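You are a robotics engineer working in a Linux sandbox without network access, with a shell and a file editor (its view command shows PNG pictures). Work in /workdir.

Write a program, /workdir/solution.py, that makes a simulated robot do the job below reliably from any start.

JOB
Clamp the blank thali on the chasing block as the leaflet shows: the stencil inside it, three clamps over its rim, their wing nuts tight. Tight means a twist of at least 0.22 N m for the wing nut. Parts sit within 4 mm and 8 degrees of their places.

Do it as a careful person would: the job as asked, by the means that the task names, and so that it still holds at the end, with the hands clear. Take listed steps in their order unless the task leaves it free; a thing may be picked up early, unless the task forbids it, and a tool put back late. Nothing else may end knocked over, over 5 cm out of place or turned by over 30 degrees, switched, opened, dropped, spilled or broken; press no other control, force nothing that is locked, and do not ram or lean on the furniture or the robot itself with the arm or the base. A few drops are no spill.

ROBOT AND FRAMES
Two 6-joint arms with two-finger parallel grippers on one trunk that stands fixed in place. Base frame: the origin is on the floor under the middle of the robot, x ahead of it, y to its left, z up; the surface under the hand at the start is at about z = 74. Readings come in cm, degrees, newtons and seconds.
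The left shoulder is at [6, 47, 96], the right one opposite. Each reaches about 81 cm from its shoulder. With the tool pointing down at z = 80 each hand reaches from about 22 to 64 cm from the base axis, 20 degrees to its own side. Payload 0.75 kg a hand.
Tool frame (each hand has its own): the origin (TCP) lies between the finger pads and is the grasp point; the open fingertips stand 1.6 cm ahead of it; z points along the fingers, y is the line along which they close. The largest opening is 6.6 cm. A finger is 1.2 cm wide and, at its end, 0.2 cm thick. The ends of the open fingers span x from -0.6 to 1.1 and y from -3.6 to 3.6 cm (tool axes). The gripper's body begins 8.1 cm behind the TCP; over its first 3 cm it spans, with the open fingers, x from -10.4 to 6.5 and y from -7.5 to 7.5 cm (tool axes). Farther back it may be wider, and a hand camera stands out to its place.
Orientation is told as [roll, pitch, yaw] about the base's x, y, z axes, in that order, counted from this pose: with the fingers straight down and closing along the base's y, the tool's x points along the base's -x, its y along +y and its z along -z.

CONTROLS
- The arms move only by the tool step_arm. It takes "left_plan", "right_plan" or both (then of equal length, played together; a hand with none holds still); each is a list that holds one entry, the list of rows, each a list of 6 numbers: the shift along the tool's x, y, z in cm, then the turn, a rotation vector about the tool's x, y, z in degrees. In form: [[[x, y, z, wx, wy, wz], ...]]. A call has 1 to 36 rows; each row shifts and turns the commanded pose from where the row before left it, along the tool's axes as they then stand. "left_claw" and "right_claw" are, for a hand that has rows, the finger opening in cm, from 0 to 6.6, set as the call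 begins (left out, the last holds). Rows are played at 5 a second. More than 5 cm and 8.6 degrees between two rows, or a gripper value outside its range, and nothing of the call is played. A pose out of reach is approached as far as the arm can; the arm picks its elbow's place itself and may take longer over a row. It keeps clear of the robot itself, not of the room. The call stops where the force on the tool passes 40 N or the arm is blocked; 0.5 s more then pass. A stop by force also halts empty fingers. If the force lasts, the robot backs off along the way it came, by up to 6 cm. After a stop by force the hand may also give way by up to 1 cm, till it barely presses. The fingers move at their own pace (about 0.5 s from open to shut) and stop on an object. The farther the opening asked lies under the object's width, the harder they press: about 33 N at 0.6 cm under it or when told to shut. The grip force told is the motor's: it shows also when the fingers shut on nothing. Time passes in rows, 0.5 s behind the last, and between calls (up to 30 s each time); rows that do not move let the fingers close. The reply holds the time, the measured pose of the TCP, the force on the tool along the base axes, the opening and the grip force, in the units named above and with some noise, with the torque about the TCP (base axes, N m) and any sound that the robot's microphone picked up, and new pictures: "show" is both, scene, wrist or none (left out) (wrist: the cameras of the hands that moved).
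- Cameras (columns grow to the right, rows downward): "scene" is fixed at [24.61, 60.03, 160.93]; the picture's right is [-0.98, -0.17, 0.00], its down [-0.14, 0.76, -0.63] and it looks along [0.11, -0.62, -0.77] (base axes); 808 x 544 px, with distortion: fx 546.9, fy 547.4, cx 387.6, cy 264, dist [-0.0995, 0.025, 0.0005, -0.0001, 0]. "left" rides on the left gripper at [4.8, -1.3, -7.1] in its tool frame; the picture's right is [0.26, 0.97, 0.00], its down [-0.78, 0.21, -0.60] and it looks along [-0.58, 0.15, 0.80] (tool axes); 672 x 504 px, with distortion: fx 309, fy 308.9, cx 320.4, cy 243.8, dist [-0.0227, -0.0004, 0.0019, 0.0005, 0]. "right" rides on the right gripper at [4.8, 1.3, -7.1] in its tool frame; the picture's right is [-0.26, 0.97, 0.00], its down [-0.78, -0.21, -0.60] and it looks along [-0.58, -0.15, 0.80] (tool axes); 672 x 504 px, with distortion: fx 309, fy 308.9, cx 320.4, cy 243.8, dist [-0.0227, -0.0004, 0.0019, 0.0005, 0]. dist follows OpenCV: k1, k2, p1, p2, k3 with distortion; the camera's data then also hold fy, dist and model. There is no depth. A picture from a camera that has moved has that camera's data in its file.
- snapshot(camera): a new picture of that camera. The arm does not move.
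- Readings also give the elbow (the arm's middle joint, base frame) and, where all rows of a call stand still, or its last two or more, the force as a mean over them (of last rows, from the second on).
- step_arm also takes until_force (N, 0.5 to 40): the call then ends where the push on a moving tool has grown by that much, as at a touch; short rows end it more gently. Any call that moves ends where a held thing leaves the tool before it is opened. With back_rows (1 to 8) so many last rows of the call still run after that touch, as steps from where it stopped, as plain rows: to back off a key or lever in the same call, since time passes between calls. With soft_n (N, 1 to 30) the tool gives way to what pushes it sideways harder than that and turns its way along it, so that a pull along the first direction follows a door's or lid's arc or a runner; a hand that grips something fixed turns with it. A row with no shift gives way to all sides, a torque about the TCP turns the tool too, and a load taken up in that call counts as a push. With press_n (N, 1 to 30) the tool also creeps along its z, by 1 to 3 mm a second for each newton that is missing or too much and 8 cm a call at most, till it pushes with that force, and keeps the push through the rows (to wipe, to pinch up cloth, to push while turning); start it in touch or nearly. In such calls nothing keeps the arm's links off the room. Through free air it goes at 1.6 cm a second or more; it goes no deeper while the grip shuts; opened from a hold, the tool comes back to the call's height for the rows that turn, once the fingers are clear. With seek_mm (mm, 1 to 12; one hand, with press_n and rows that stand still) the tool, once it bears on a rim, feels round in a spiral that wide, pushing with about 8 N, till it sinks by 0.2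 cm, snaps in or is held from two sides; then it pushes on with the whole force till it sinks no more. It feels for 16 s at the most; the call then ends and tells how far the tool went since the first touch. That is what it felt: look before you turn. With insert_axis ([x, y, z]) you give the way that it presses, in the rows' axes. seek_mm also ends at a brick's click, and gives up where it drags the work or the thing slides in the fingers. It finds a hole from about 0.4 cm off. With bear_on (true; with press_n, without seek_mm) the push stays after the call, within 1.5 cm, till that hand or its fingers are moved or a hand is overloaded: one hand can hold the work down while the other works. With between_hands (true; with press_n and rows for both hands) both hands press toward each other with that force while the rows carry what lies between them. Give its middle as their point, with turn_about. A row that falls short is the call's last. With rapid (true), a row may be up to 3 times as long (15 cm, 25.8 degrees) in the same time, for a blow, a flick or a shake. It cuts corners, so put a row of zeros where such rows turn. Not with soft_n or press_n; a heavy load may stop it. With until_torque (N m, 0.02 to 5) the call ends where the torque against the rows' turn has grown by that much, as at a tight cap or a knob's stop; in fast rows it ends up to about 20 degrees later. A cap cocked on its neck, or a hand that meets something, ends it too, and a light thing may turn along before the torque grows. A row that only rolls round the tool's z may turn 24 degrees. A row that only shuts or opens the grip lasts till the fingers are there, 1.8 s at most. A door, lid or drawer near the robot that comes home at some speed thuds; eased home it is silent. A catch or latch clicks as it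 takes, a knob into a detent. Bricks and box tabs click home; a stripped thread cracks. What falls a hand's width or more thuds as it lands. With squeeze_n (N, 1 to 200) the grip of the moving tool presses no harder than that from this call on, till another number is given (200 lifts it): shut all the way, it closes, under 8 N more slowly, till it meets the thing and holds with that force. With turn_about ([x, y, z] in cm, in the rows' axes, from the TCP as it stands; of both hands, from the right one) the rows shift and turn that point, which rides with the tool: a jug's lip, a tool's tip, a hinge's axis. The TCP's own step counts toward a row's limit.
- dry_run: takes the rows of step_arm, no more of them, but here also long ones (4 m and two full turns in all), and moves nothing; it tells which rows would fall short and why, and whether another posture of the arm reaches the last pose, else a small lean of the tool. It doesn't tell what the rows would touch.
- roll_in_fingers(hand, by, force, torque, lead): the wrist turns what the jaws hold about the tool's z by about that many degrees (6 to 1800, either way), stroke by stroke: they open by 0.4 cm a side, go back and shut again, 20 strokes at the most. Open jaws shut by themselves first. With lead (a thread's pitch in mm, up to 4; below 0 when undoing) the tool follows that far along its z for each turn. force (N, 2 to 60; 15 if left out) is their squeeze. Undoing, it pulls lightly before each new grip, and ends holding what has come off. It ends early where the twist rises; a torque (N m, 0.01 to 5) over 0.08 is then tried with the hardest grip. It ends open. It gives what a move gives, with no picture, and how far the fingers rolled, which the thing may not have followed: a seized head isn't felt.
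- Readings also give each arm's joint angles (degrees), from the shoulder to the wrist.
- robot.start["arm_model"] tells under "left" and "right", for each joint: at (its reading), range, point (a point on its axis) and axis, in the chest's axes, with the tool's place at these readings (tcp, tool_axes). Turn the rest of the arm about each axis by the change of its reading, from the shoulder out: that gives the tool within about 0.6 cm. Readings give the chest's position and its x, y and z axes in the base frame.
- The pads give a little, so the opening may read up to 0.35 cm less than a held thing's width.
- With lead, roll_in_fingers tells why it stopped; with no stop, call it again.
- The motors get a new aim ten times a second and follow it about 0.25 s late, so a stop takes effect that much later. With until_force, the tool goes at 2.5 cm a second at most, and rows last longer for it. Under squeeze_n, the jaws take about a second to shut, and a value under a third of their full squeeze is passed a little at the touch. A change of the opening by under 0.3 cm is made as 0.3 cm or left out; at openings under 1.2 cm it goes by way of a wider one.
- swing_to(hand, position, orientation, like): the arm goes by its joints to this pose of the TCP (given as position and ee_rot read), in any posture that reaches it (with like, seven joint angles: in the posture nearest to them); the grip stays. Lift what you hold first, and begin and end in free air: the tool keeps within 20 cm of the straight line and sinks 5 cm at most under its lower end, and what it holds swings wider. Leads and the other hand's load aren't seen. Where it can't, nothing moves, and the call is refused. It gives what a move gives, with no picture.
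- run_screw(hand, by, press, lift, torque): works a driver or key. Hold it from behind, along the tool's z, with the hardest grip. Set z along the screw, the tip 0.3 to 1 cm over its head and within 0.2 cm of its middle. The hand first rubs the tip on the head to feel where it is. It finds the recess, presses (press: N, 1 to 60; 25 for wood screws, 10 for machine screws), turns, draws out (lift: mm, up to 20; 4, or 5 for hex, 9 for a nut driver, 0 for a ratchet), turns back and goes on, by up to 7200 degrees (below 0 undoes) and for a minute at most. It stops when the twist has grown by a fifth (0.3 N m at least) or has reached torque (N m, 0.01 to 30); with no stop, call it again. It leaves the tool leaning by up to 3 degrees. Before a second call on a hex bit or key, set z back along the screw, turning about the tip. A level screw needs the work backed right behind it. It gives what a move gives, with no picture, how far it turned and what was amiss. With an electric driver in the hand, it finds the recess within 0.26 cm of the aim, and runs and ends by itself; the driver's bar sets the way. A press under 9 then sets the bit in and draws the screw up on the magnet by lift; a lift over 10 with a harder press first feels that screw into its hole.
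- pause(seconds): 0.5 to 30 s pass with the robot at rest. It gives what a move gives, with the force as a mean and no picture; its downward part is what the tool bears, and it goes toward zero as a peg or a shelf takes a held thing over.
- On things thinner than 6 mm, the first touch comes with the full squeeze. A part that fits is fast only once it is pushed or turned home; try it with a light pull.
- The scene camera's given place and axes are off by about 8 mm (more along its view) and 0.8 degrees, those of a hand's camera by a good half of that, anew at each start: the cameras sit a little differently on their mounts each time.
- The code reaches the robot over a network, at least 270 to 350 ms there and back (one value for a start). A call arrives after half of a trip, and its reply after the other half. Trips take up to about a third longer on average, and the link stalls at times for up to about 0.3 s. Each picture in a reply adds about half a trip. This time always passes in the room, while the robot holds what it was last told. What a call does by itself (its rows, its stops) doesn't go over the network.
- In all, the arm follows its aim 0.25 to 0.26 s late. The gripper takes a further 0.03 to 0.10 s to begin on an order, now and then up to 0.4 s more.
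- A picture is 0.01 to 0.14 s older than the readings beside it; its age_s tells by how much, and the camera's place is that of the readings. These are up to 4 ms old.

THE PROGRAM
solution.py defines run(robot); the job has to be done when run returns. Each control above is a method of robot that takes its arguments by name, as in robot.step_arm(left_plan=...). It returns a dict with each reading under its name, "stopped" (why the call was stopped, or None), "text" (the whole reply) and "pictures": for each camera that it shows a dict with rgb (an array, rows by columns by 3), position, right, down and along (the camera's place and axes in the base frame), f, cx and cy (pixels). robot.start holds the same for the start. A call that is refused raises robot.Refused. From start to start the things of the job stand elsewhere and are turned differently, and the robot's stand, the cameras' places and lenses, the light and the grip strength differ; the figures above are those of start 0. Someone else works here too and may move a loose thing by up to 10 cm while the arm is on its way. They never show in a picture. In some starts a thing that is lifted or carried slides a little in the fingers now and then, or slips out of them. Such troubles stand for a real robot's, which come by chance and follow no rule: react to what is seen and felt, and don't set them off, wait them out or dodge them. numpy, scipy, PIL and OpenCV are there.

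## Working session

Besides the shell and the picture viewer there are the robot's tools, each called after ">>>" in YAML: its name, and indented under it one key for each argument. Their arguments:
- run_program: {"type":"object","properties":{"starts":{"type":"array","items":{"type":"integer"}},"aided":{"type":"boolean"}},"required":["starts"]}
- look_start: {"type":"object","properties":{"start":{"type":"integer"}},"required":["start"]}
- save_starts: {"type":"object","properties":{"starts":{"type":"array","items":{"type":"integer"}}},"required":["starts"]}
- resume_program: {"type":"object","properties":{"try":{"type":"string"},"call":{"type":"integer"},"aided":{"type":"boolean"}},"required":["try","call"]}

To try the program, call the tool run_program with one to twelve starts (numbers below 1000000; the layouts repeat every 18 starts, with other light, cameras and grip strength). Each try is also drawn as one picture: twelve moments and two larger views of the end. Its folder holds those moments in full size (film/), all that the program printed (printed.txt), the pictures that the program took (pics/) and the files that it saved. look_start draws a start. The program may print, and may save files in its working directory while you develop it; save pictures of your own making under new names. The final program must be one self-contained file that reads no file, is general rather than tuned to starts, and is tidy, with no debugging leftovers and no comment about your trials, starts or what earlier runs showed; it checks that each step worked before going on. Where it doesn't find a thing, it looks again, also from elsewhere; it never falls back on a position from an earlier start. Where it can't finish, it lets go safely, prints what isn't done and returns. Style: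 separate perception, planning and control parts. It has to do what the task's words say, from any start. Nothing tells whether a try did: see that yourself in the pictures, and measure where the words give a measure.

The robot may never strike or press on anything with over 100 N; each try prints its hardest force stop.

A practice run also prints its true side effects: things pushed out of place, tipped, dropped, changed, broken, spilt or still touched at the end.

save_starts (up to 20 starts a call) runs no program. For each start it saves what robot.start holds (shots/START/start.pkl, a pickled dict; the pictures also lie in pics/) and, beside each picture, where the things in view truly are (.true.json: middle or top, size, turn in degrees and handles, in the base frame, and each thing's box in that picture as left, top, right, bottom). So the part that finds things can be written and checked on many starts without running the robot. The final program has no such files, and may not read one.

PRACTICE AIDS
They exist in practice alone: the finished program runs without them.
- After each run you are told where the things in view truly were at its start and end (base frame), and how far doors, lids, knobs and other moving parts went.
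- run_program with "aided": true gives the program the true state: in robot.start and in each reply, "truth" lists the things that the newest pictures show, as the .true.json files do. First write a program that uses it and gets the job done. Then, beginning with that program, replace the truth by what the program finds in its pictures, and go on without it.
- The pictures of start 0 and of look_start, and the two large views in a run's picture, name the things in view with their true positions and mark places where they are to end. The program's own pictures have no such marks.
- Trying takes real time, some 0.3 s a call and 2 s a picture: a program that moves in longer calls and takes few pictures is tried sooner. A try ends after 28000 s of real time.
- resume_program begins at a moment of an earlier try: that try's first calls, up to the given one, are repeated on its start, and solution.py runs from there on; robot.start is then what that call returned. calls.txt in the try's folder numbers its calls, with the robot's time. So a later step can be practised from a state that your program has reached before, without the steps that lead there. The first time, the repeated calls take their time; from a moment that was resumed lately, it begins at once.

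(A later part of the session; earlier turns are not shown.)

```bash
cd /workdir && cat src/f_planning.py src/g_tasks.py
```

```text
# ======================================================================================
# Planning: room, postures and paths
# ======================================================================================

JOINT_LOW = np.array([-120, -60, 35, -165, 18, -168])
JOINT_HIGH = np.array([120, 64, 160, 165, 119, 168])
JOINT_EASE = np.array([10, 8, 16, 30, 22, 20])


def strain(arm, tools, start=0., haste=0.):
    """Zero for an easy posture, growing toward the joints' limits, infinite beyond them.
    With haste, each degree of travel from the start counts that much."""
    q = inverse(arm.side, tools)
    margin = np.minimum(q - arm.offsets - JOINT_LOW, JOINT_HIGH + arm.offsets - q) / JOINT_EASE
    cramp = np.where((margin > 0).all(-1), (np.maximum(1 - margin, 0) ** 2).sum(-1), np.inf)
    return cramp + haste * norm(q - start, axis=-1)


def clearance(things, tools, balls):
    """The least room left round the balls, for each of the tool's poses."""
    points = apply(tools, balls[..., :3])
    room = np.min([shape.distance(apply(inv(pose), points.reshape(-1, 3))) for shape, pose in things], 0)
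    return (room.reshape(points.shape[:-1]) - balls[..., 3]).min(-1)


def cheapest(costs, penalty, batch=150):
    """Index and total of the least cost plus penalty; the penalty is slow to work out, and never negative."""
    order = np.argsort(costs)[:np.isfinite(costs).sum()]
    choice, least = None, np.inf
    for start in range(0, len(order), batch):
        some = order[start:start + batch]
        if costs[some[0]] >= least:
            break
        totals = costs[some] + penalty(some)
        if totals.min() < least:
            choice, least = some[totals.argmin()], totals.min()
    return choice, least


def crowding(room, wish):
    return np.where(room > 0, np.maximum(1 - room / wish, 0) ** 2, np.inf)


def viewpoint(arm, things, target, distance, slant=0., unlike=()):
    """A tool pose whose camera sees the target between the open fingers, from about so far off the vertical."""
    sight = unit(spot(inv(arm.mount), (.9, 0, FINGER_TIP)))
    heading, lean, roll, scale = grid(np.arange(0, 360, 30), np.arange(0, 61, 12), np.arange(0, 360, 20), (1, 1.25))
    cameras = (shift(*target) @ rot('z', heading) @ rot('y', 180 + lean) @ rot('z', roll)
               @ shift(z=-distance * scale) @ swing(sight, UP))
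    tools = cameras @ inv(arm.mount)
    costs = strain(arm, tools, arm.joints, 1 / 150) + ((lean - slant) / 25) ** 2 + 3 * (scale - 1)
    for eye in unlike:
        costs += 4 * np.maximum(1 - arccos(unit(spot(cameras) - target) @ unit(eye - target)) / 45, 0)
    balls = hand_balls(arm.side, OPEN)
    choice, _ = cheapest(costs, lambda i: crowding(clearance(things, tools[i], balls) - 1.2, 2))
    if choice is None:
        raise Trouble('no place to look from')
    return tools[choice]


def paced(side, path, speed):
    """Resample a joint path into rows that start and end gently, at up to so many cm a row."""
    steps = untwist(inv(forward(side, path[:-1])) @ forward(side, path[1:]))
    length = np.maximum(norm(steps[:, :3], axis=1) / speed, norm(steps[:, 3:], axis=1) / 6.5)
    length = np.r_[0, np.cumsum(length + 1e-6)]
    n = int(length[-1]) + 3
    pace = np.minimum(np.minimum(np.arange(1, n + 1) / 2, np.arange(n, 0, -1) ** 1.5 / 6), 1)
    return np.stack([np.interp(np.cumsum(pace) / pace.sum() * length[-1], length, joint) for joint in path.T], 1)


def detours(start, goal, t):
    """Joint paths: the direct one, ones with the shoulder raised, and ever wider random ones."""
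    raised = np.multiply.outer((2, 4, 6, 9, 12, 16, 21, 28), [[0, -1, 0, 0, 0, 0]] * 2)
    noise = np.random.default_rng(0).normal(size=(200, 2, 6)) * (.5, .4, .7, .3, .5, .5) - (0, .5, 0, 0, 0, 0)
    first, last = np.r_[raised, np.linspace(2, 26, len(noise))[:, None, None] * noise].swapaxes(0, 1)[:, :, None]
    across, arch = np.clip((t - .12) / .76, 0, 1), np.minimum(np.minimum(t, 1 - t) / .2, 1)
    paths = np.r_[[start + (goal - start) * t], start + (goal - start) * across + arch * (first + (last - first) * across)]
    low, high = np.min([start, goal, JOINT_LOW], 0) - 1, np.max([start, goal, JOINT_HIGH], 0) + 1
    return paths[((paths > low) & (paths < high)).all((1, 2))]


def route(side, start, goal, things, balls):
    """A short, low joint path that keeps off the things, or at least no nearer to them than its ends."""
    t = np.linspace(0, 1, 51)[:, None]
    wishes = []
    for thing in things:
        ends = clearance([thing], forward(side, np.array([start, goal])), balls) - .15
        wishes.append(np.minimum(1.5, (ends + 10 * np.maximum(np.c_[t, 1 - t] - .06, 0)).min(1)))
    paths = detours(start, goal, t)
    tools = forward(side, paths)
    effort = norm(np.diff(paths, axis=1), axis=2).sum(1) / 4 + np.maximum(tools[..., 2, 3].max(1) - 90, 0)
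    choice, least = None, .6
    for k in np.argsort(effort):
        lack = 0
        for thing, wish in zip(things, wishes):
            if lack < least:
                lack = max(lack, (wish - clearance([thing], tools[k], balls)).max())
        if lack < least:
            choice, least = paths[k], lack
        if least <= 0:
            break
    if choice is None:
        raise Trouble('no free way there')
    return choice


def straight(side, start, goal, n):
    """Joint angles at n even steps along the straight line between two tool poses."""
    return inverse(side, start @ twist(np.arange(1, n + 1)[:, None] / n * untwist(inv(start) @ goal)))
# ======================================================================================
# Planning: grasps, seats, and strokes that turn the block or a nut
# ======================================================================================

STANDOFF, HANDLE_GAP = 5., 3.2
FORK_GAP, FORK_PLAY, FORK_END, FORK_LIFT = 3., 55, 125, 2.5


def lean_of(tools):
    return 180 - tilt(tools)


def withdrawn(tools, distance):
    """Tool poses moved as nearly upward as they can without the fingers crossing what is between them."""
    across = tools[..., :3, 1]
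    return frame(np.eye(3), distance * unit(UP - across * across[..., 2:])) @ tools


def pad_margin(points):
    """How far inside the pads' outline points lie, seen along the line on which the fingers close."""
    back = FINGER_TIP - points[..., 2]
    return np.minimum(back, .484 + .2 * back - np.abs(points[..., 0] - FINGER_MIDDLE))


@dataclass
class Grasps:
    """Candidates: the part's pose in the tool's frame, its width there, the opening, the share of it
    that the camera sees, and the cost."""
    grips: np.ndarray
    widths: np.ndarray
    openings: np.ndarray
    shown: np.ndarray
    costs: np.ndarray

    @classmethod
    def of(cls, load):
        return cls(load.pose, load.width, load.opening, load.shown, 0.)[None]

    def __getitem__(self, i):
        return Grasps(*(np.asarray(values)[i] for values in vars(self).values()))


def pinch_grasps(arm, part, pinch, things):
    """The grasps of one pinch that the arm can reach, raised as far as the ground demands."""
    pairs = apply(part.pose, np.array(pinch.pairs, float))
    across = pairs[:, 1] - pairs[:, 0]
    k, pitch, lean, flip, slide, depth, spare = grid(range(len(pairs)), np.arange(0, 360, 6), pinch.leans, (0, 180),
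                                                     pinch.slides, pinch.depths, pinch.spares)
    tools = (frame(swing(np.eye(3)[1], across)[:, :3, :3], pairs.mean(1))[k] @ rot('y', pitch) @ rot('x', lean)
             @ rot('z', flip) @ shift(slide - FINGER_MIDDLE, 0, depth - FINGER_TIP))
    costs = pinch.flaw + (lean / 24) ** 2 + .8 * (spare < 1) + (lean_of(tools) / 65) ** 2
    costs += strain(arm, tools) + strain(arm, withdrawn(tools, STANDOFF))
    keep = np.isfinite(costs) & (lean_of(tools) < 58)
    pairs, tools, costs, widths = pairs[k][keep], tools[keep], costs[keep], norm(across, axis=1)[k][keep]
    openings = np.minimum(OPEN, widths + spare[keep])
    tips = np.concatenate([finger_balls(gap, (0,)) for gap in (widths, openings)], 1)
    for _ in range(5):
        tools = shift(z=np.clip(.1 - clearance(things, tools, tips), 0, .25)) @ tools
    costs += ((.36 / np.clip(pad_margin(apply(inv(tools), pairs)), .07, .6)) ** 2 - .36).sum(-1)
    points = apply(inv(tools) @ part.pose, part.kind.shape.points)
    back = FINGER_TIP - points[..., 2]
    beyond = np.abs(points[..., 1]) - widths[:, None] / 2 - .1 * back
    swept = (beyond > .2) & (beyond < (openings - widths)[:, None] / 2 + finger_thickness(back) + .3)
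    costs += crowding(-np.where(swept, pad_margin(points), -1).max(1), .3)
    shown = np.maximum(arm.share_shown(points[:, ::5], norm(across, axis=1).mean()), not part.kind.small)
    keep = np.isfinite(costs)
    room = clearance(things, shift(z=.25) @ tools[keep], hand_balls(arm.side, openings[keep]))
    costs = (costs + (1 - shown) ** 2)[keep] + 2 * crowding(room - .08, .27)
    return inv(tools[keep]) @ part.pose, widths[keep], openings[keep], shown[keep], costs


def grasps_of(arm, part, things, failures):
    """All grasps of a part. Those like one that failed cost more."""
    grasps = Grasps(*map(np.concatenate, zip(*[pinch_grasps(arm, part, p, things) for p in part.kind.pinches])))
    grasps = grasps[np.isfinite(grasps.costs)]
    for failed in failures if len(grasps.costs) else ():
        change = untwist(inv(failed) @ part.pose @ inv(grasps.grips))
        grasps.costs += np.maximum(1 - norm(change[:, :3], axis=1) / 6 - norm(change[:, 3:], axis=1) / 40, 0)
    return grasps


@dataclass
class Transfer:
    """A part's way from where it lies to its seat, or to a handier rest if it has no seat yet."""
    cost: float = np.inf
    arm: object = None
    part: Part = None
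    grasp: Grasps = None
    target: np.ndarray = None
    turn: float = 0.
    seated: bool = False
    stud: int = None


def cheapest_release(arm, part, grasps, targets, extras, turns, scene, height, steepest):
    """The best grasp and target. Each target holds once the block has made its turn."""
    holds = inv(grasps.grips)
    i, j = np.nonzero(arccos(-holds[:, :3, 2] @ targets[:, 2, :3].T) < steepest)
    likely = np.argsort(grasps.costs[i] + extras[j])[:80000]
    i, j = i[likely], j[likely]
    tools = (scene.block @ rot('z', turns) @ targets)[j] @ holds[i]
    costs = grasps.costs[i] + extras[j] + strain(arm, shift(z=height) @ tools)
    costs += strain(arm, tools, inverse(arm.side, part.pose @ holds)[i], 1 / 400)

    def penalty(some):
        balls = hand_balls(arm.side, grasps.openings[i[some]])
        unturned = scene.block @ targets[j[some]] @ holds[i[some]]
        room = np.minimum(clearance(scene.bounds() + scene.table(part), tools[some], balls),
                          clearance(scene.work(part), unturned, balls))
        return 1.5 * crowding(room - .05, .5)

    choice, cost = cheapest(costs, penalty)
    return (None, 0, cost) if choice is None else (grasps[i[choice]], j[choice], cost)


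def turn_cost(scene, turns, stud=None):
    """Turning gets dearer as nuts take away the other studs, which serve as handles."""
    nuts = sum(nut.stud != stud for nut in scene.on_block(NUTS))
    return (.4 + np.abs(turns) / 200 + 2 * nuts ** 2) * (turns != 0) + np.abs(wrap(scene.turned + turns)) / 400


def seat_choices(arms, scene, kind):
    """The studs, turns of the block and their costs for the next part. The first nut goes on the stud
    that is hardest to reach, while the other two can still serve as handles."""
    studs = scene.free_studs(kind)
    if kind is not NUTS:
        studs, turns = grid(studs, span(180 if kind.small else 0, 15))
        return studs, turns, turn_cost(scene, turns)
    stud = max(studs, key=lambda k: min(norm(spot(scene.home @ STUDS[k]) - place) for place in SHOULDER.values()))
    turns, costs = fork_choices(arms, scene, stud)
    return np.full(len(turns), stud), turns, costs.min((0, 2))


def plan_mount(arm, part, grasps, scene, studs, turns, extras):
    """The best way to seat a part, on one of these studs with the block turned so far."""
    kind = part.kind
    eye = spot(inv(grasps.grips) @ arm.mount) - spot(inv(grasps.grips), (0, 0, 1))
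    awkward = (lean_of(inv(grasps.grips)) / 60) ** 2 + (np.maximum(arccos(unit(eye)[:, 2]) - 45, 0) / 25) ** 2
    blind = (2.2 * (1 - grasps.shown)) ** 4
    grasps = replace(grasps, costs=grasps.costs + awkward + blind)[np.abs(grasps.grips[:, 1, 2]) < .5]
    k, seats = map(np.array, zip(*[(k, seat) for k, stud in enumerate(studs) for seat in kind.seats(stud)]))
    grasp, j, cost = cheapest_release(arm, part, grasps, seats, extras[k], turns[k], scene, kind.entry, 100)
    return Transfer(cost, arm, part, grasp, seats[j], turns[k[j]], True, studs[k[j]])


def free_spot(arm, part, scene):
    """An empty patch of the felt where the arm has room to lean."""
    x, y = grid(span(11, 1), span(31, 1))
    places = apply(scene.board, np.c_[x, y, 0 * x])
    rack = Shape().solid(corners(*RACK, (0, RACK_HEIGHT)))
    things = scene.bounds() + scene.work() + scene.table(part)[2:] + [(rack, scene.board)]
    room = clearance(things, shift(*places.T), np.array([(0, 0, .5, part.kind.radius + 1.5)]))
    pegs = np.hypot(x + 10, np.maximum(14 - y, 0)) < 4
    reach = norm((places - SHOULDER[arm.side])[:, :2], axis=1)
    return places[np.argmin(3 * crowding(room + 9, 14) + 9 * pegs + ((reach - 46) / 14) ** 2 + (36 / places[:, 0]) ** 2)]


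def plan_rest(arm, part, grasps, scene):
    """The best way to lay a part down so that it is easier to seat: upright, or else facing the shoulder."""
    kind, place = part.kind, free_spot(arm, part, scene)
    ups = unit(np.array([*kind.rests, part.pose[2, :3]]))
    k, wobble, turn = grid(range(len(ups)), span(kind.wobble, 8), np.arange(0, 360, 15))
    poses = rot('z', turn) @ swing(ups, UP)[k] @ rot('x', wobble * (k == 0))
    poses = shift(*place) @ shift(z=.1 - apply(poses, kind.shape.vertices)[..., 2].min(1)) @ poses
    facing = np.abs(wrap(bearing(poses[:, :2, 2]) - bearing(SHOULDER[arm.side] - place)))
    extras = 3.5 + (wobble / 24) ** 2 + np.where(tilt(poses) < 50, 0, 1 + (tilt(poses) / 80) ** 4 + facing / 60)
    targets = inv(scene.block) @ poses
    grasp, j, cost = cheapest_release(arm, part, grasps, targets, extras, 0 * extras, scene, STANDOFF, 55)
    return Transfer(cost, arm, part, grasp, targets[j])


def plan_transfer(arms, parts, scene, failures, rests):
    """The cheapest next move for any of these loose parts, by either hand."""
    plans = [Transfer()]
    for part in parts:
        studs, turns, extras = seat_choices(arms, scene, part.kind)
        for arm in arms:
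            grasps = grasps_of(arm, part, scene.bounds() + scene.solids(part), failures)
            if len(grasps.costs):
                plans.append(plan_mount(arm, part, grasps, scene, studs, turns, extras - extras.min()))
                if plans[-1].cost > 3.5 + grasps.costs.min():
                    plans.append(plan_rest(arm, part, grasps, scene))
                    plans[-1].cost += rests
    return min(plans, key=lambda plan: plan.cost)


def square_to(tools, wings):
    """The tools rolled the least way that lets the fingers straddle wings of this direction."""
    return tools @ rot('z', wrap(bearing(np.einsum('...ji,j->...i', tools[..., :3, :3], wings)), 180))


def rolled_to(arm, tool, angle):
    return tool @ rot('z', angle - inverse(arm.side, tool)[5])


def handle_holds(scene, stud):
    """Ways to hold the block by a stud's top, or by the body of its nut: tool poses in the block's frame."""
    nut = scene.nut_on(stud)
    heading, lean, flip = grid(np.arange(0, 360, 15), np.arange(0, 41 if nut else 51, 8), (0, 180))
    tools = STUDS[stud] @ rot('z', heading) @ rot('y', lean) @ DOWN
    if nut:
        tools = square_to(tools, nut.pose[:3, 0])
    tools = shift(z=nut.pose[2, 3] + .9 if nut else STUD_TOP - .6) @ tools @ rot('z', flip)
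    costs = (lean / 45) ** 2 + (1.5 + 6 * tools[:, 2, 1] ** 2 if nut else 0)
    return tools @ shift(-FINGER_MIDDLE, 0, .5 - FINGER_TIP), costs


def plan_stroke(arms, scene, turn):
    """How far both hands can carry the block round in one go, and how they hold it (in its frame)."""
    steps = np.linspace(0, turn, int(abs(turn) / 5) + 2)[:25]
    blocks = (scene.block @ rot('z', steps))[:, None]
    options = {}
    for stud in range(3):
        holds, costs = handle_holds(scene, stud)
        for arm in arms:
            along = strain(arm, blocks @ holds) + strain(arm, withdrawn(blocks @ holds, STANDOFF)) + costs
            along = np.maximum.accumulate(along)
            some = np.isfinite(along[1])
            if some.any():
                room = clearance(scene.solids(scene.nut_on(stud))[1:], scene.block @ holds[some], hand_balls(arm.side, HANDLE_GAP))
                along[:, some] += crowding(room + .3, .5)
                options[arm, stud] = holds, along
    ways = [(options[left][1][n].min() + options[right][1][n].min() - .05 * abs(steps[n]) - (steps[n] == turn), n, left, right)
            for n in range(1, len(steps)) for left in options for right in options
            if left[0] is arms[0] and right[0] is arms[1] and left[1] != right[1]]
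    for cost, n, left, right in sorted(ways, key=lambda way: way[0]):
        (holds, costs), (others, other_costs) = options[left], options[right]
        pairs = [(*cheapest(other_costs[n] + costs[n, i], lambda some: crowding(clearance(
            [(HAND, holds[i])], others[some], hand_balls(arms[1].side, OPEN)) - 1, 3)), i) for i in np.argsort(costs[n])[:8]]
        j, total, i = min(pairs, key=lambda pair: pair[1])
        if np.isfinite(total):
            return steps[n], [(left[1], holds[i]), (right[1], others[j])]
    raise Trouble('the hands cannot turn the block')


FORK_LEANS, FORK_HEADINGS = grid(np.arange(0, 25, 2), np.arange(0, 360, 20))
FORK_ATTITUDES = rot('z', FORK_HEADINGS) @ rot('y', FORK_LEANS) @ DOWN


def fork_tools(nut, attitude):
    """The tool's pose with the fingers on both sides of the wings of a nut in this pose."""
    return frame(np.eye(3), spot(nut) + 1.45 * UP) @ attitude @ shift(z=.5 - FINGER_TIP)


def fork_choices(arms, scene, stud):
    """Turns of the block, and the cost of running a nut down for each arm, turn and attitude of the tool."""
    turns = np.r_[0, span(132, 12) - scene.turned]
    tools = fork_tools((scene.block @ rot('z', turns) @ STUDS[stud] @ shift(z=CLAMP_TOP))[:, None], FORK_ATTITUDES)
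    costs = []
    for arm in arms:
        unrolled = forward(arm.side, inverse(arm.side, tools) * (1, 1, 1, 1, 1, 0))
        costs.append(strain(arm, unrolled) + strain(arm, shift(z=STANDOFF) @ unrolled))
    far = np.abs(scene.turned + turns) > 75
    return turns, np.array(costs) + (FORK_LEANS / 9) ** 2 + (turn_cost(scene, turns, stud) + far)[:, None]


def plan_fork(arms, scene, nut):
    """Which hand runs a nut down, the block's turn for that, and the tool's attitude."""
    turns, costs = fork_choices(arms, scene, nut.stud)
    costs += 1.5 * (turns != 0)[:, None]

    def hemmed(index):
        hand, i, k = np.unravel_index(index, costs.shape)
        turn = scene.block @ rot('z', turns[i]) @ inv(scene.block)
        tool = fork_tools(turn @ scene.block @ STUDS[nut.stud] @ shift(z=CLAMP_TOP), FORK_ATTITUDES[k])
        sweep = rolled_to(arms[hand], tool, span(FORK_END, 25))
        things = scene.bounds() + [(shape, turn @ pose) for shape, pose in scene.work(nut)[1:]]
        return crowding(clearance(things, sweep, hand_balls(arms[hand].side, FORK_GAP)[8:]).min() + .2, .6)

    choice, _ = cheapest(costs.ravel(), lambda some: np.array([hemmed(index) for index in some]), 10)
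    if choice is None:
        raise Trouble('no hand can turn that nut')
    hand, i, k = np.unravel_index(choice, costs.shape)
    return arms[hand], turns[i], FORK_ATTITUDES[k]
```

```bash
cd /workdir && cat src/h_control.py src/e_finding.py
```

```text
# ======================================================================================
# Control
# ======================================================================================

class Friction:
    """How far each joint rests from its command: a bias less a half width in its direction of travel."""

    def __init__(self):
        self.state = np.array([[0, .2], [.5, 1.], [.1, .4], [0, .2], [0, .3], [0, .3]])
        self.doubt = np.tile(np.diag([.4, .25]) ** 2, (6, 1, 1))

    def lag(self, direction):
        return self.state[:, 0] - direction * self.state[:, 1]

    def learn(self, lag, direction, travel):
        self.doubt += np.diag([.06 ** 2 + min(travel / 60, .4) ** 2, .03 ** 2])
        for j in np.flatnonzero(direction):
            h = np.array([1, -direction[j]])
            gain = self.doubt[j] @ h / (h @ self.doubt[j] @ h + .16 ** 2)
            self.state[j] += gain * np.clip(lag[j] - h @ self.state[j], -1, 1)
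            self.doubt[j] -= np.outer(gain, h @ self.doubt[j])
        self.state[:, 1] = np.clip(self.state[:, 1], .03, 2)


class Arm:
    """One arm's readings and command. Paths and poses are true ones, with the joint errors taken out."""
    LEAST_STEP = np.array([.04, .04, .06, .1, .1, .3])

    def __init__(self, side, reply, calibration):
        self.side, self.calibration, self.friction = side, calibration, Friction()
        self.read(reply)
        self.aim, self.lens, self.cast, self.load = self.readings, self.picture, 0., None
        calibration.mount[side] = inv(self.tool) @ picture_pose(self.picture)

    def read(self, reply):
        turn = Rotation.from_euler('xyz', reply[self.side + '_ee_rot'], degrees=True).as_matrix()
        self.readings = inverse(self.side, frame(turn @ DOWN[:3, :3], reply[self.side + '_position']))
        self.gap = reply[self.side + '_finger_gap']
        self.torque = np.array(reply[self.side + '_torque'])
        self.picture = (reply.get('pictures') or {}).get(self.side)

    @property
    def offsets(self):
        return self.calibration.offsets(self.side)

    @property
    def mount(self):
        return self.calibration.camera_on_tool(self.side)

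    @property
    def joints(self):
        return self.readings + self.offsets

    @property
    def tool(self):
        return forward(self.side, self.joints)

    def view_of(self, picture, readings, gap):
        view = View(picture, self.calibration.camera(self.side, readings), self.cast)
        view.hidden = view.silhouette(finger_shape(gap), view.pose @ inv(self.calibration.mount[self.side]), 4)
        return view

    def share_shown(self, points, gap):
        """The share of some points in the tool's frame that the camera sees past the fingers."""
        view = self.view_of(self.lens, self.readings, gap)
        return view.cells(view.pixels(apply(inv(self.mount), points)))[2].mean(-1)

    @property
    def twisting(self):
        """The torque against a clockwise roll of the tool."""
        return -self.torque @ self.tool[:3, 2]

    def aims(self, path):
        """Commands that make the joints follow the path in spite of friction, and their last directions."""
        at, aim, direction, aims = self.readings, self.aim, np.zeros(6), []
        for goal in path - self.offsets:
            moving = np.abs(goal - at) > self.LEAST_STEP
            direction = np.where(moving, np.sign(goal - at), direction)
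            at = np.where(moving, goal, at)
            aim = np.where(moving, goal - self.friction.lag(direction), aim)
            aims.append(aim)
        return np.array(aims), direction

    def rows(self, aims):
        poses = forward(self.side, np.r_[[self.aim], aims])
        return untwist(inv(poses[:-1]) @ poses[1:]).round(5)


def row_load(rows):
    """Each row's size as a share of the largest one allowed."""
    roll_only = (rows[:, :5] == 0).all(1)
    return np.maximum(norm(rows[:, :3], axis=1) / 4.8, norm(rows[:, 3:], axis=1) / np.where(roll_only, 23, 8.3))


class Rig:
    """Both arms, moved through step_arm."""

    def __init__(self, robot):
        self.robot, self.calibration = robot, Calibration()
        self.arms = {side: Arm(side, robot.start, self.calibration) for side in SIDES}

    def command(self, aims, claws=None, look=False, **options):
        """Play joint commands ({arm: rows of angles}); tell why the robot stopped short, if it did."""
        loads = np.max([row_load(arm.rows(a)) for arm, a in aims.items()], 0)
        marks = np.concatenate([k + np.linspace(0, 1, int(load * 1.05) + 2)[1:] if load > 1 else [k + 1]
                                for k, load in enumerate(loads)] + [[len(loads)]] * look)
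        aims = {arm: np.stack([np.interp(marks, np.arange(len(a) + 1), joint) for joint in np.r_[[arm.aim], a].T], 1)
                for arm, a in aims.items()}
        options.update({arm.side + '_claw': float(np.clip(gap, 0, OPEN)) for arm, gap in (claws or {}).items()})
        for start in range(0, len(marks), 36):
            part = {arm: a[start:start + 36] for arm, a in aims.items()}
            plans = {arm.side + '_plan': [arm.rows(a).tolist()] for arm, a in part.items()}
            show = 'wrist' if look and start + 36 >= len(marks) else 'none'
            try:
                reply = self.robot.step_arm(show=show, **plans, **options)
            except self.robot.Refused as refusal:
                raise Trouble(f'move refused: {refusal}')
            stop = reply['stopped'] or next((line for line in reply['text'].splitlines() if 'out of reach' in line), None)
            for arm in self.arms.values():
                arm.read(reply)
            for arm, a in part.items():
                arm.aim = arm.readings if stop else a[-1]
            if stop:
                return stop
        return None

    def follow(self, paths, free=True, **options):
        """Move along joint paths ({arm: path}). Moves in free air teach the friction model."""
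        plans = {arm: arm.aims(path) for arm, path in paths.items()}
        before = {arm: arm.readings for arm in paths}
        stop = self.command({arm: aims for arm, (aims, _) in plans.items()}, **options)
        if free and not stop:
            for arm, (_, direction) in plans.items():
                arm.friction.learn(arm.readings - arm.aim, direction, norm((arm.readings - before[arm])[:5]))
        return stop

    def line(self, arm, goal, speed=1., **options):
        x = untwist(inv(arm.tool) @ goal)
        n = int(max(norm(x[:3]) / speed, norm(x[3:]) / 5)) + 1
        path = straight(arm.side, arm.tool, goal, n)
        if path[:, 2].min() < min(25, arm.joints[2] - 1) or np.abs(np.diff(np.r_[[arm.joints], path], axis=0)).max() > 40:
            raise Trouble('the arm cannot go straight there')
        return self.follow({arm: path}, **options)

    def settle(self, arm, goal, within=.08, height=.15, tries=7):
        """Correct the tool's pose in free air till it is close enough."""
        for _ in range(tries):
            miss = spot(goal) - spot(arm.tool)
            if norm(miss[:2]) < within and abs(miss[2]) < height and norm(untwist(inv(arm.tool) @ goal)[3:]) < 1.2:
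                return
            if self.line(arm, goal):
                return

    def nudge(self, arm, goal):
        """Correct what is left of an error where the fingers may be in touch, without pressing deeper."""
        miss = spot(goal) - spot(arm.tool)
        if norm(miss) > .12:
            self.line(arm, shift(*np.clip(.7 * miss, -.2, .2)) @ goal, free=False)

    def roll(self, arm, degrees, pace, **options):
        """Turn the last joint alone, by so many degrees a row."""
        steps = np.linspace(0, degrees, int(abs(degrees) / pace) + 2)[1:]
        return self.command({arm: arm.aim + np.outer(steps, np.eye(6)[5])}, **options)

    def relax(self, arms):
        """Take the strain out of arms that have been pushing, so that they stay put when they let go."""
        aims = {arm: np.linspace(arm.aim, arm.readings - arm.friction.lag(0), 4)[1:] for arm in arms}
        return self.command(aims)

    def hold(self, arms, rows=1, **options):
        return self.command({arm: np.tile(arm.aim, (rows, 1)) for arm in arms}, **options)

    def view(self, arm):
        """The arm's newest picture, taken now if its last move brought none."""
        if arm.picture is None:
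            self.hold([arm], look=True)
        return arm.view_of(arm.picture, arm.readings, arm.gap)
# ======================================================================================
# Perception: finding the things on the table
# ======================================================================================

def colour_cast(views):
    """How far a camera's picture of the felt is from the felt's known tone."""
    tones = np.concatenate([v.tones[::3, ::3].reshape(-1, 3) + v.cast for v in views])
    return np.median(tones[FELT.likeness(tones) > .3], 0) - (*FELT.hue, 4.5)


class TableMap:
    """The table from above: how well each spot has shown a colour, over several views."""
    CELL = .25

    def __init__(self, views, height, others):
        self.x, self.y = np.meshgrid(np.arange(15, 80, self.CELL), np.arange(-66, 60, self.CELL), indexing='ij')
        self.height = height
        points = np.stack([self.x, self.y, np.full(self.x.shape, height)], -1)
        self.samples = []
        for view in views:
            seen = apply(inv(view.pose), points)
            row, column, shown = view.cells(view.pixels(seen))
            for shape, pose in others:
                shown &= view.silhouette(shape, pose, 2)[row, column] == 0
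            steep = (view.pose[2, 3] - height) / norm(seen, axis=-1)
            self.samples.append((view.tones[row, column], shown * (seen[..., 2] > 1) * steep ** 4))

    def likeness(self, colour):
        weight = sum(w for _, w in self.samples)
        return sum(colour.likeness(tones) * w for tones, w in self.samples) / (weight + .05)

    def peaks(self, colour, radius, count, surround=1.):
        """Best places and scores for a blob of this colour and size."""
        likeness = self.likeness(colour)
        x, y = np.meshgrid(*[span(2 * radius, self.CELL)] * 2)
        inner, outer = np.hypot(x, y) < radius, np.abs(np.hypot(x, y) - 1.75 * radius) < .25 * radius
        score = cv2.filter2D(likeness, -1, inner / inner.sum() - surround * outer / outer.sum())
        found = []
        for _ in range(count):
            i = np.unravel_index(score.argmax(), score.shape)
            found.append((np.array([self.x[i], self.y[i], self.height]), score[i]))
            score[np.hypot(self.x - self.x[i], self.y - self.y[i]) < 1.9 * radius] = -1
        return found


def find_board(views, block):
    """The board's pose: the felt's outline first, then its edges in all views."""
    others = [(BLOCK, block)]
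    table = TableMap(views, block[2, 3], others)
    felt = cv2.morphologyEx((table.likeness(FELT) > .5).astype(np.uint8), cv2.MORPH_OPEN, np.ones((4, 4))) > 0
    felt &= np.hypot(table.x - block[0, 3], table.y - block[1, 3]) < 52
    (x, y), (a, b), angle = cv2.minAreaRect(np.c_[table.x[felt], table.y[felt]].astype(np.float32))
    guess = shift(x, y, block[2, 3]) @ rot('z', wrap(angle + 90 * (a > b), 180))
    return best(fit(views, BOARD, guess, reaches, ((2, 2, .02), (.02, .02, 3)), others)
                for reaches in ((16, 10, 6, 4, 3), (6, 4, 3)))


class Templates:
    """A small part's look from every side, for finding its pose without a guess."""
    SCALE, DISTANCE, HALF = 8, 16., 42

    def __init__(self, shape):
        k = np.arange(190) + .5
        sides = spot(rot('z', 137.508 * k) @ rot('y', arccos(1 - 2 * k / len(k))), UP)
        backdrop = np.c_[np.stack(grid(span(3.6, .2), span(3.6, .2)), -1), np.full(37 * 37, self.DISTANCE)]
        rolls = rot('z', np.arange(0, 360, 12))
        records = []
        for M in shift(z=self.DISTANCE) @ swing(sides, -UP) @ shift(*-shape.middle):
            inside = backdrop[shape.hides(spot(inv(M)), apply(inv(M), 2 * backdrop))]
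            poses = rolls @ shift(*-inside[:, :2].mean(0)) @ M
            points, tangents = shape.edges(spot(inv(M)))
            some = np.linspace(0, len(points) - 1, 64).astype(int)
            at, ahead = (self.flat(apply(poses, p[some])) for p in (points, points + .05 * tangents))
            body = inside[np.linspace(0, len(inside) - 1, 32).astype(int)] - (*inside[:, :2].mean(0), 0)
            records.append((poses, self.index(at) + edge_direction(ahead - at) * (2 * self.HALF + 1) ** 2,
                            self.index(self.flat(apply(rolls, body))), np.full(len(rolls), .04 * len(inside))))
        self.poses, self.edges, self.bodies, self.areas = map(np.concatenate, zip(*records))

    def flat(self, points):
        return points[..., :2] / points[..., 2:] * self.DISTANCE * self.SCALE

    def index(self, at):
        at = at.round().astype(np.int32) + self.HALF
        return at[..., 1] * (2 * self.HALF + 1) + at[..., 0]

    def guesses(self, view, place, colour):
        """Poses and scores for a part whose blob has its middle at the place."""
        axes = view.pose @ swing(UP, spot(inv(view.pose), place))
        distance = norm(place - spot(view.pose))
        x, y = np.meshgrid(*[np.arange(-self.HALF, self.HALF + 1) / self.SCALE] * 2)
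        at = view.project(apply(axes, np.stack([x, y, np.full(x.shape, distance)], -1)))
        shown = view.cells(at)[2]
        patch, tones = (cv2.remap(image, at.astype(np.float32), None, cv2.INTER_LINEAR, borderMode=cv2.BORDER_REPLICATE)
                        for image in (view.image, view.tones))
        edges, blob = (edge_maps(patch, 2) * shown).ravel(), colour.likeness(tones) * shown
        area = blob[np.hypot(x, y) < 3.2].sum() / self.SCALE ** 2
        steps = np.stack(grid(span(6, 2), span(6, 2)), -1)
        scores = []
        for offset in self.index(steps) - self.index(np.zeros(2)):
            shared = blob.ravel()[self.bodies + offset].mean(1) * self.areas
            scores.append(edges[self.edges + offset].mean(1) + .5 * shared / (self.areas + area - shared))
        moves = steps[np.argmax(scores, 0)] / self.SCALE
        return axes @ shift(*moves.T, distance - self.DISTANCE) @ self.poses, np.max(scores, 0)


templates_of = cache(Templates)


def blob_middle(views, place, colour):
    """The point that the views' blobs of this colour, near the place, agree on."""
    A, b = .03 * np.eye(3), .03 * place
    for view in views:
        likeness = colour.likeness(view.tones) * (view.hidden == 0)
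        scale = view.focal[0] / norm(place - spot(view.pose))
        likeness = cv2.morphologyEx(likeness, cv2.MORPH_OPEN, np.ones((int(.4 * scale) + 1,) * 2))
        rows, columns = np.nonzero(likeness > .3)
        at = view.project(place[None])[0]
        for _ in range(5):
            w = likeness[rows, columns] * (np.hypot(columns - at[0], rows - at[1]) < 3.2 * scale)
            at = (np.array([columns @ w, rows @ w]) + at) / (w.sum() + 1)
        ray = unit(view.pose[:3, :3] @ np.r_[(at - view.centre) / view.focal, 1])
        across = np.eye(3) - np.outer(ray, ray)
        A, b = A + across, b + across @ spot(view.pose)
    return np.linalg.solve(A, b)


def coverage(views, shape, pose, colour):
    """The share of the shape's outline that shows its colour."""
    inside = [colour.likeness(v.tones[(v.silhouette(shape, pose) > 0) & (v.hidden == 0)]) for v in views]
    return sum(x.sum() for x in inside) / (sum(len(x) for x in inside) + 20)


def gap_under(shape, pose, others):
    return min(other.distance(apply(inv(place) @ pose, shape.points)).min() for other, place in others)


def grounded(shape, pose, others):
    """The pose raised or lowered a little, so that the part touches what it lies on."""
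    return shift(z=-np.clip(gap_under(shape, pose, others), -.3, .3)) @ pose


def plausibility(views, kind, pose, others):
    """Near one if a part in this pose shows its colour and rests on something."""
    gap = gap_under(kind.shape, pose, others)
    return min(1., .4 + coverage(views, kind.shape, pose, kind.colour)) / (1 + 4 * max(abs(gap) - .25, 0) ** 2)


def small_part_in(views, kind, place, others):
    """A clamp's or nut's pose, from two or more close views of the place."""
    def ranked(guesses, reaches, slack, hiding):
        fits = [fit(views, kind.shape, guess, reaches, slack, hiding) for guess in guesses]
        for f in fits:
            f.quality *= plausibility(views, kind, f.pose, others)
        order = np.array([f.quality for f in fits])
        return distinct(np.array([f.pose for f in fits]), order, 4, kind.shape, .3), best(fits)

    place = blob_middle(views, place, kind.colour)
    near = [(shape, pose) for shape, pose in others if shape.distance(spot(inv(pose), place)[None])[0] < 6]
    templates = templates_of(kind.shape)
    guesses = [distinct(*templates.guesses(view, place, kind.colour), 12, kind.shape, .6) for view in views[-3:]]
    rough, _ = ranked(np.concatenate(guesses), (10, 6, 4), (.8, 15), ())
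    rough, _ = ranked([pose @ T for pose in rough[:3] for T in (np.eye(4), *kind.lookalikes)], (10, 6, 4), (.8, 15), near)
    return ranked(rough, (6, 4, 3, 2, 2), (.5, 10), near)[1]


def disc_in(views, kind, place, others):
    """The pose of the thali or the stencil, which lies about flat near the place."""
    turns = np.arange(0, LEAF_PITCH, 3) if kind is STENCILS else [0]
    x, y, z, turn = grid(span(2.4, .3), span(2.4, .3), span(1.2, 1.2) - 1, turns)
    poses = shift(*place) @ shift(x, y, z) @ rot('z', turn)
    guesses = np.concatenate([search(view, kind.shape, poses, 3, .6) for view in views[-2:]])
    found = best(fit(views, kind.shape, guess, (12, 8, 5, 3, 2, 2), (1, 5), others) for guess in guesses)
    found.quality *= min(1., .4 + coverage(views, kind.shape, found.pose, kind.colour))
    return found


def held_part_in(view, kind, tool, grip):
    """The pose of a part in the fingers, where it may have slid or swung from the known grip."""
    def fitted(guess):
        return fit([view], kind.shape, guess, (6, 4, 3, 2, 2), ((.3, .15, .3), (4, 6, 4)), about=tool @ PADS)

    kept = fitted(tool @ grip)
    if kept.quality > .68:
        return kept
    x, z, pitch, lean = grid(span(.8, .2), span(.8, .2), span(40 if kind.small else 16, 4), span(12, 4))
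    grips = PADS @ shift(x, 0, z) @ rot('y', pitch) @ rot('x', lean) @ inv(PADS) @ grip
    moved = best(map(fitted, search(view, kind.shape, tool @ grips, 8, .25)))
    return moved if moved.quality > kept.quality + .03 else kept


def nut_in(view, guess, others):
    """The pose of a nut on its stud, which may have turned any way from the guess."""
    def fitted(turn):
        return fit([view], NUT, guess @ rot('z', turn), (12, 8, 5, 3, 2), ((.2, .2, .3), (3, 3, 20)), others)

    found = fitted(0)
    return found if found.quality > .66 else best(map(fitted, span(75, 15)))


def held_block(start, holds, tools):
    """Where the block has got to, told by the two hands that hold it."""
    tip = (FINGER_MIDDLE, 0, FINGER_TIP - .5)
    was, now = spot(start @ np.array(holds), tip), spot(np.array(tools), tip)
    turn = bearing(now[1] - now[0]) - bearing(was[1] - was[0])
    return shift(*now.mean(0)[:2]) @ rot('z', turn) @ shift(*-was.mean(0)[:2]) @ start


@dataclass(eq=False)
class Part:
    kind: Kind
    pose: np.ndarray
    stud: int = None
    tight: bool = False

    @property
    def middle(self):
        return spot(self.pose, self.kind.shape.middle)

    @property
    def down(self):
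        """Whether a mounted nut has come close to its clamp."""
        return self.pose[2, 3] < CLAMP_TOP + .3


@dataclass(eq=False)
class Load:
    """A part in the fingers: its pose in the tool's frame, its width there, the opening that frees it,
    the share of it that the camera sees, and the tool's pose when it was taken."""
    kind: Kind
    pose: np.ndarray
    width: float
    opening: float
    shown: float
    origin: np.ndarray

    def fills(self, gap):
        return gap > .08 and abs(gap + .1 - self.width) < .45


class Scene:
    """What is known of the table. Loose parts have poses in the base frame, mounted ones in the block's."""

    def __init__(self, calibration):
        self.calibration, self.board, self.home = calibration, None, None
        self.loose, self.mounted = [], []

    @property
    def block(self):
        return self.calibration.block()

    @property
    def turned(self):
        return yaw(inv(self.home) @ self.block)

    def on_block(self, kind):
        return [part for part in self.mounted if part.kind is kind]

    def nut_on(self, stud):
        return next((nut for nut in self.on_block(NUTS) if nut.stud == stud), None)

    def free_studs(self, kind):
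        taken = [part.stud for part in self.on_block(kind)]
        return [stud for stud in (range(3) if kind.small else [None]) if stud not in taken]

    def missing(self, kind):
        return kind.count - sum(part.kind is kind for part in self.loose + self.mounted)

    def enter(self, kind, pose, block):
        """Count a part as mounted if it sits right on a free seat of the block, or else as loose."""
        pose = inv(block) @ pose
        for stud in self.free_studs(kind):
            if kind.sits(stud, pose):
                self.mounted.append(Part(kind, pose, stud))
                return True
        self.loose.append(Part(kind, self.block @ pose))
        return False

    def work(self, but=None):
        """The block and what it carries, as (shape, pose) things."""
        return [(BLOCK, self.block)] + [(p.kind.shape, self.block @ p.pose) for p in self.mounted if p is not but]

    def table(self, but=None):
        return [(TABLE, self.board), (BOARD, self.board)] + [(p.kind.shape, p.pose) for p in self.loose if p is not but]

    def solids(self, but=None):
        return self.work(but) + self.table(but)

    def bounds(self):
        return [(ROOM, np.eye(4)), (UNSEEN, np.eye(4)) if self.board is None else (LEAFLET_ZONE, self.board)]

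    def hazards(self):
        """What to stay clear of on the way, wherever the loose parts may have got to."""
        return self.bounds() + ([] if self.board is None else [(CLUTTER, self.board), *self.solids()])

    def candidates(self, views, kind):
        """Likely places of further parts of a kind, on the table or on the block; the best first."""
        known = [(p.kind.shape, p.pose) for p in self.loose]
        beside = TableMap(views, self.board[2, 3] + (.6 if kind.small else .8), known + self.work())
        upon = TableMap(views, self.block[2, 3] + 5.8, known + self.work()[1 + len(self.mounted[:2]):])
        places = beside.peaks(kind.colour, kind.radius, 10, 1 if kind.small else .3)
        places += [(place, .8 * score) for place, score in upon.peaks(kind.colour, kind.radius, 10, 1 if kind.small else .3)
                   if norm((place - spot(self.block))[:2]) < BLOCK_RADIUS]
        return [place for place, score in sorted(places, key=lambda p: -p[1])
                if score > .12 and place[0] > 17.5 and spot(inv(self.board), place)[0] < 19]
```

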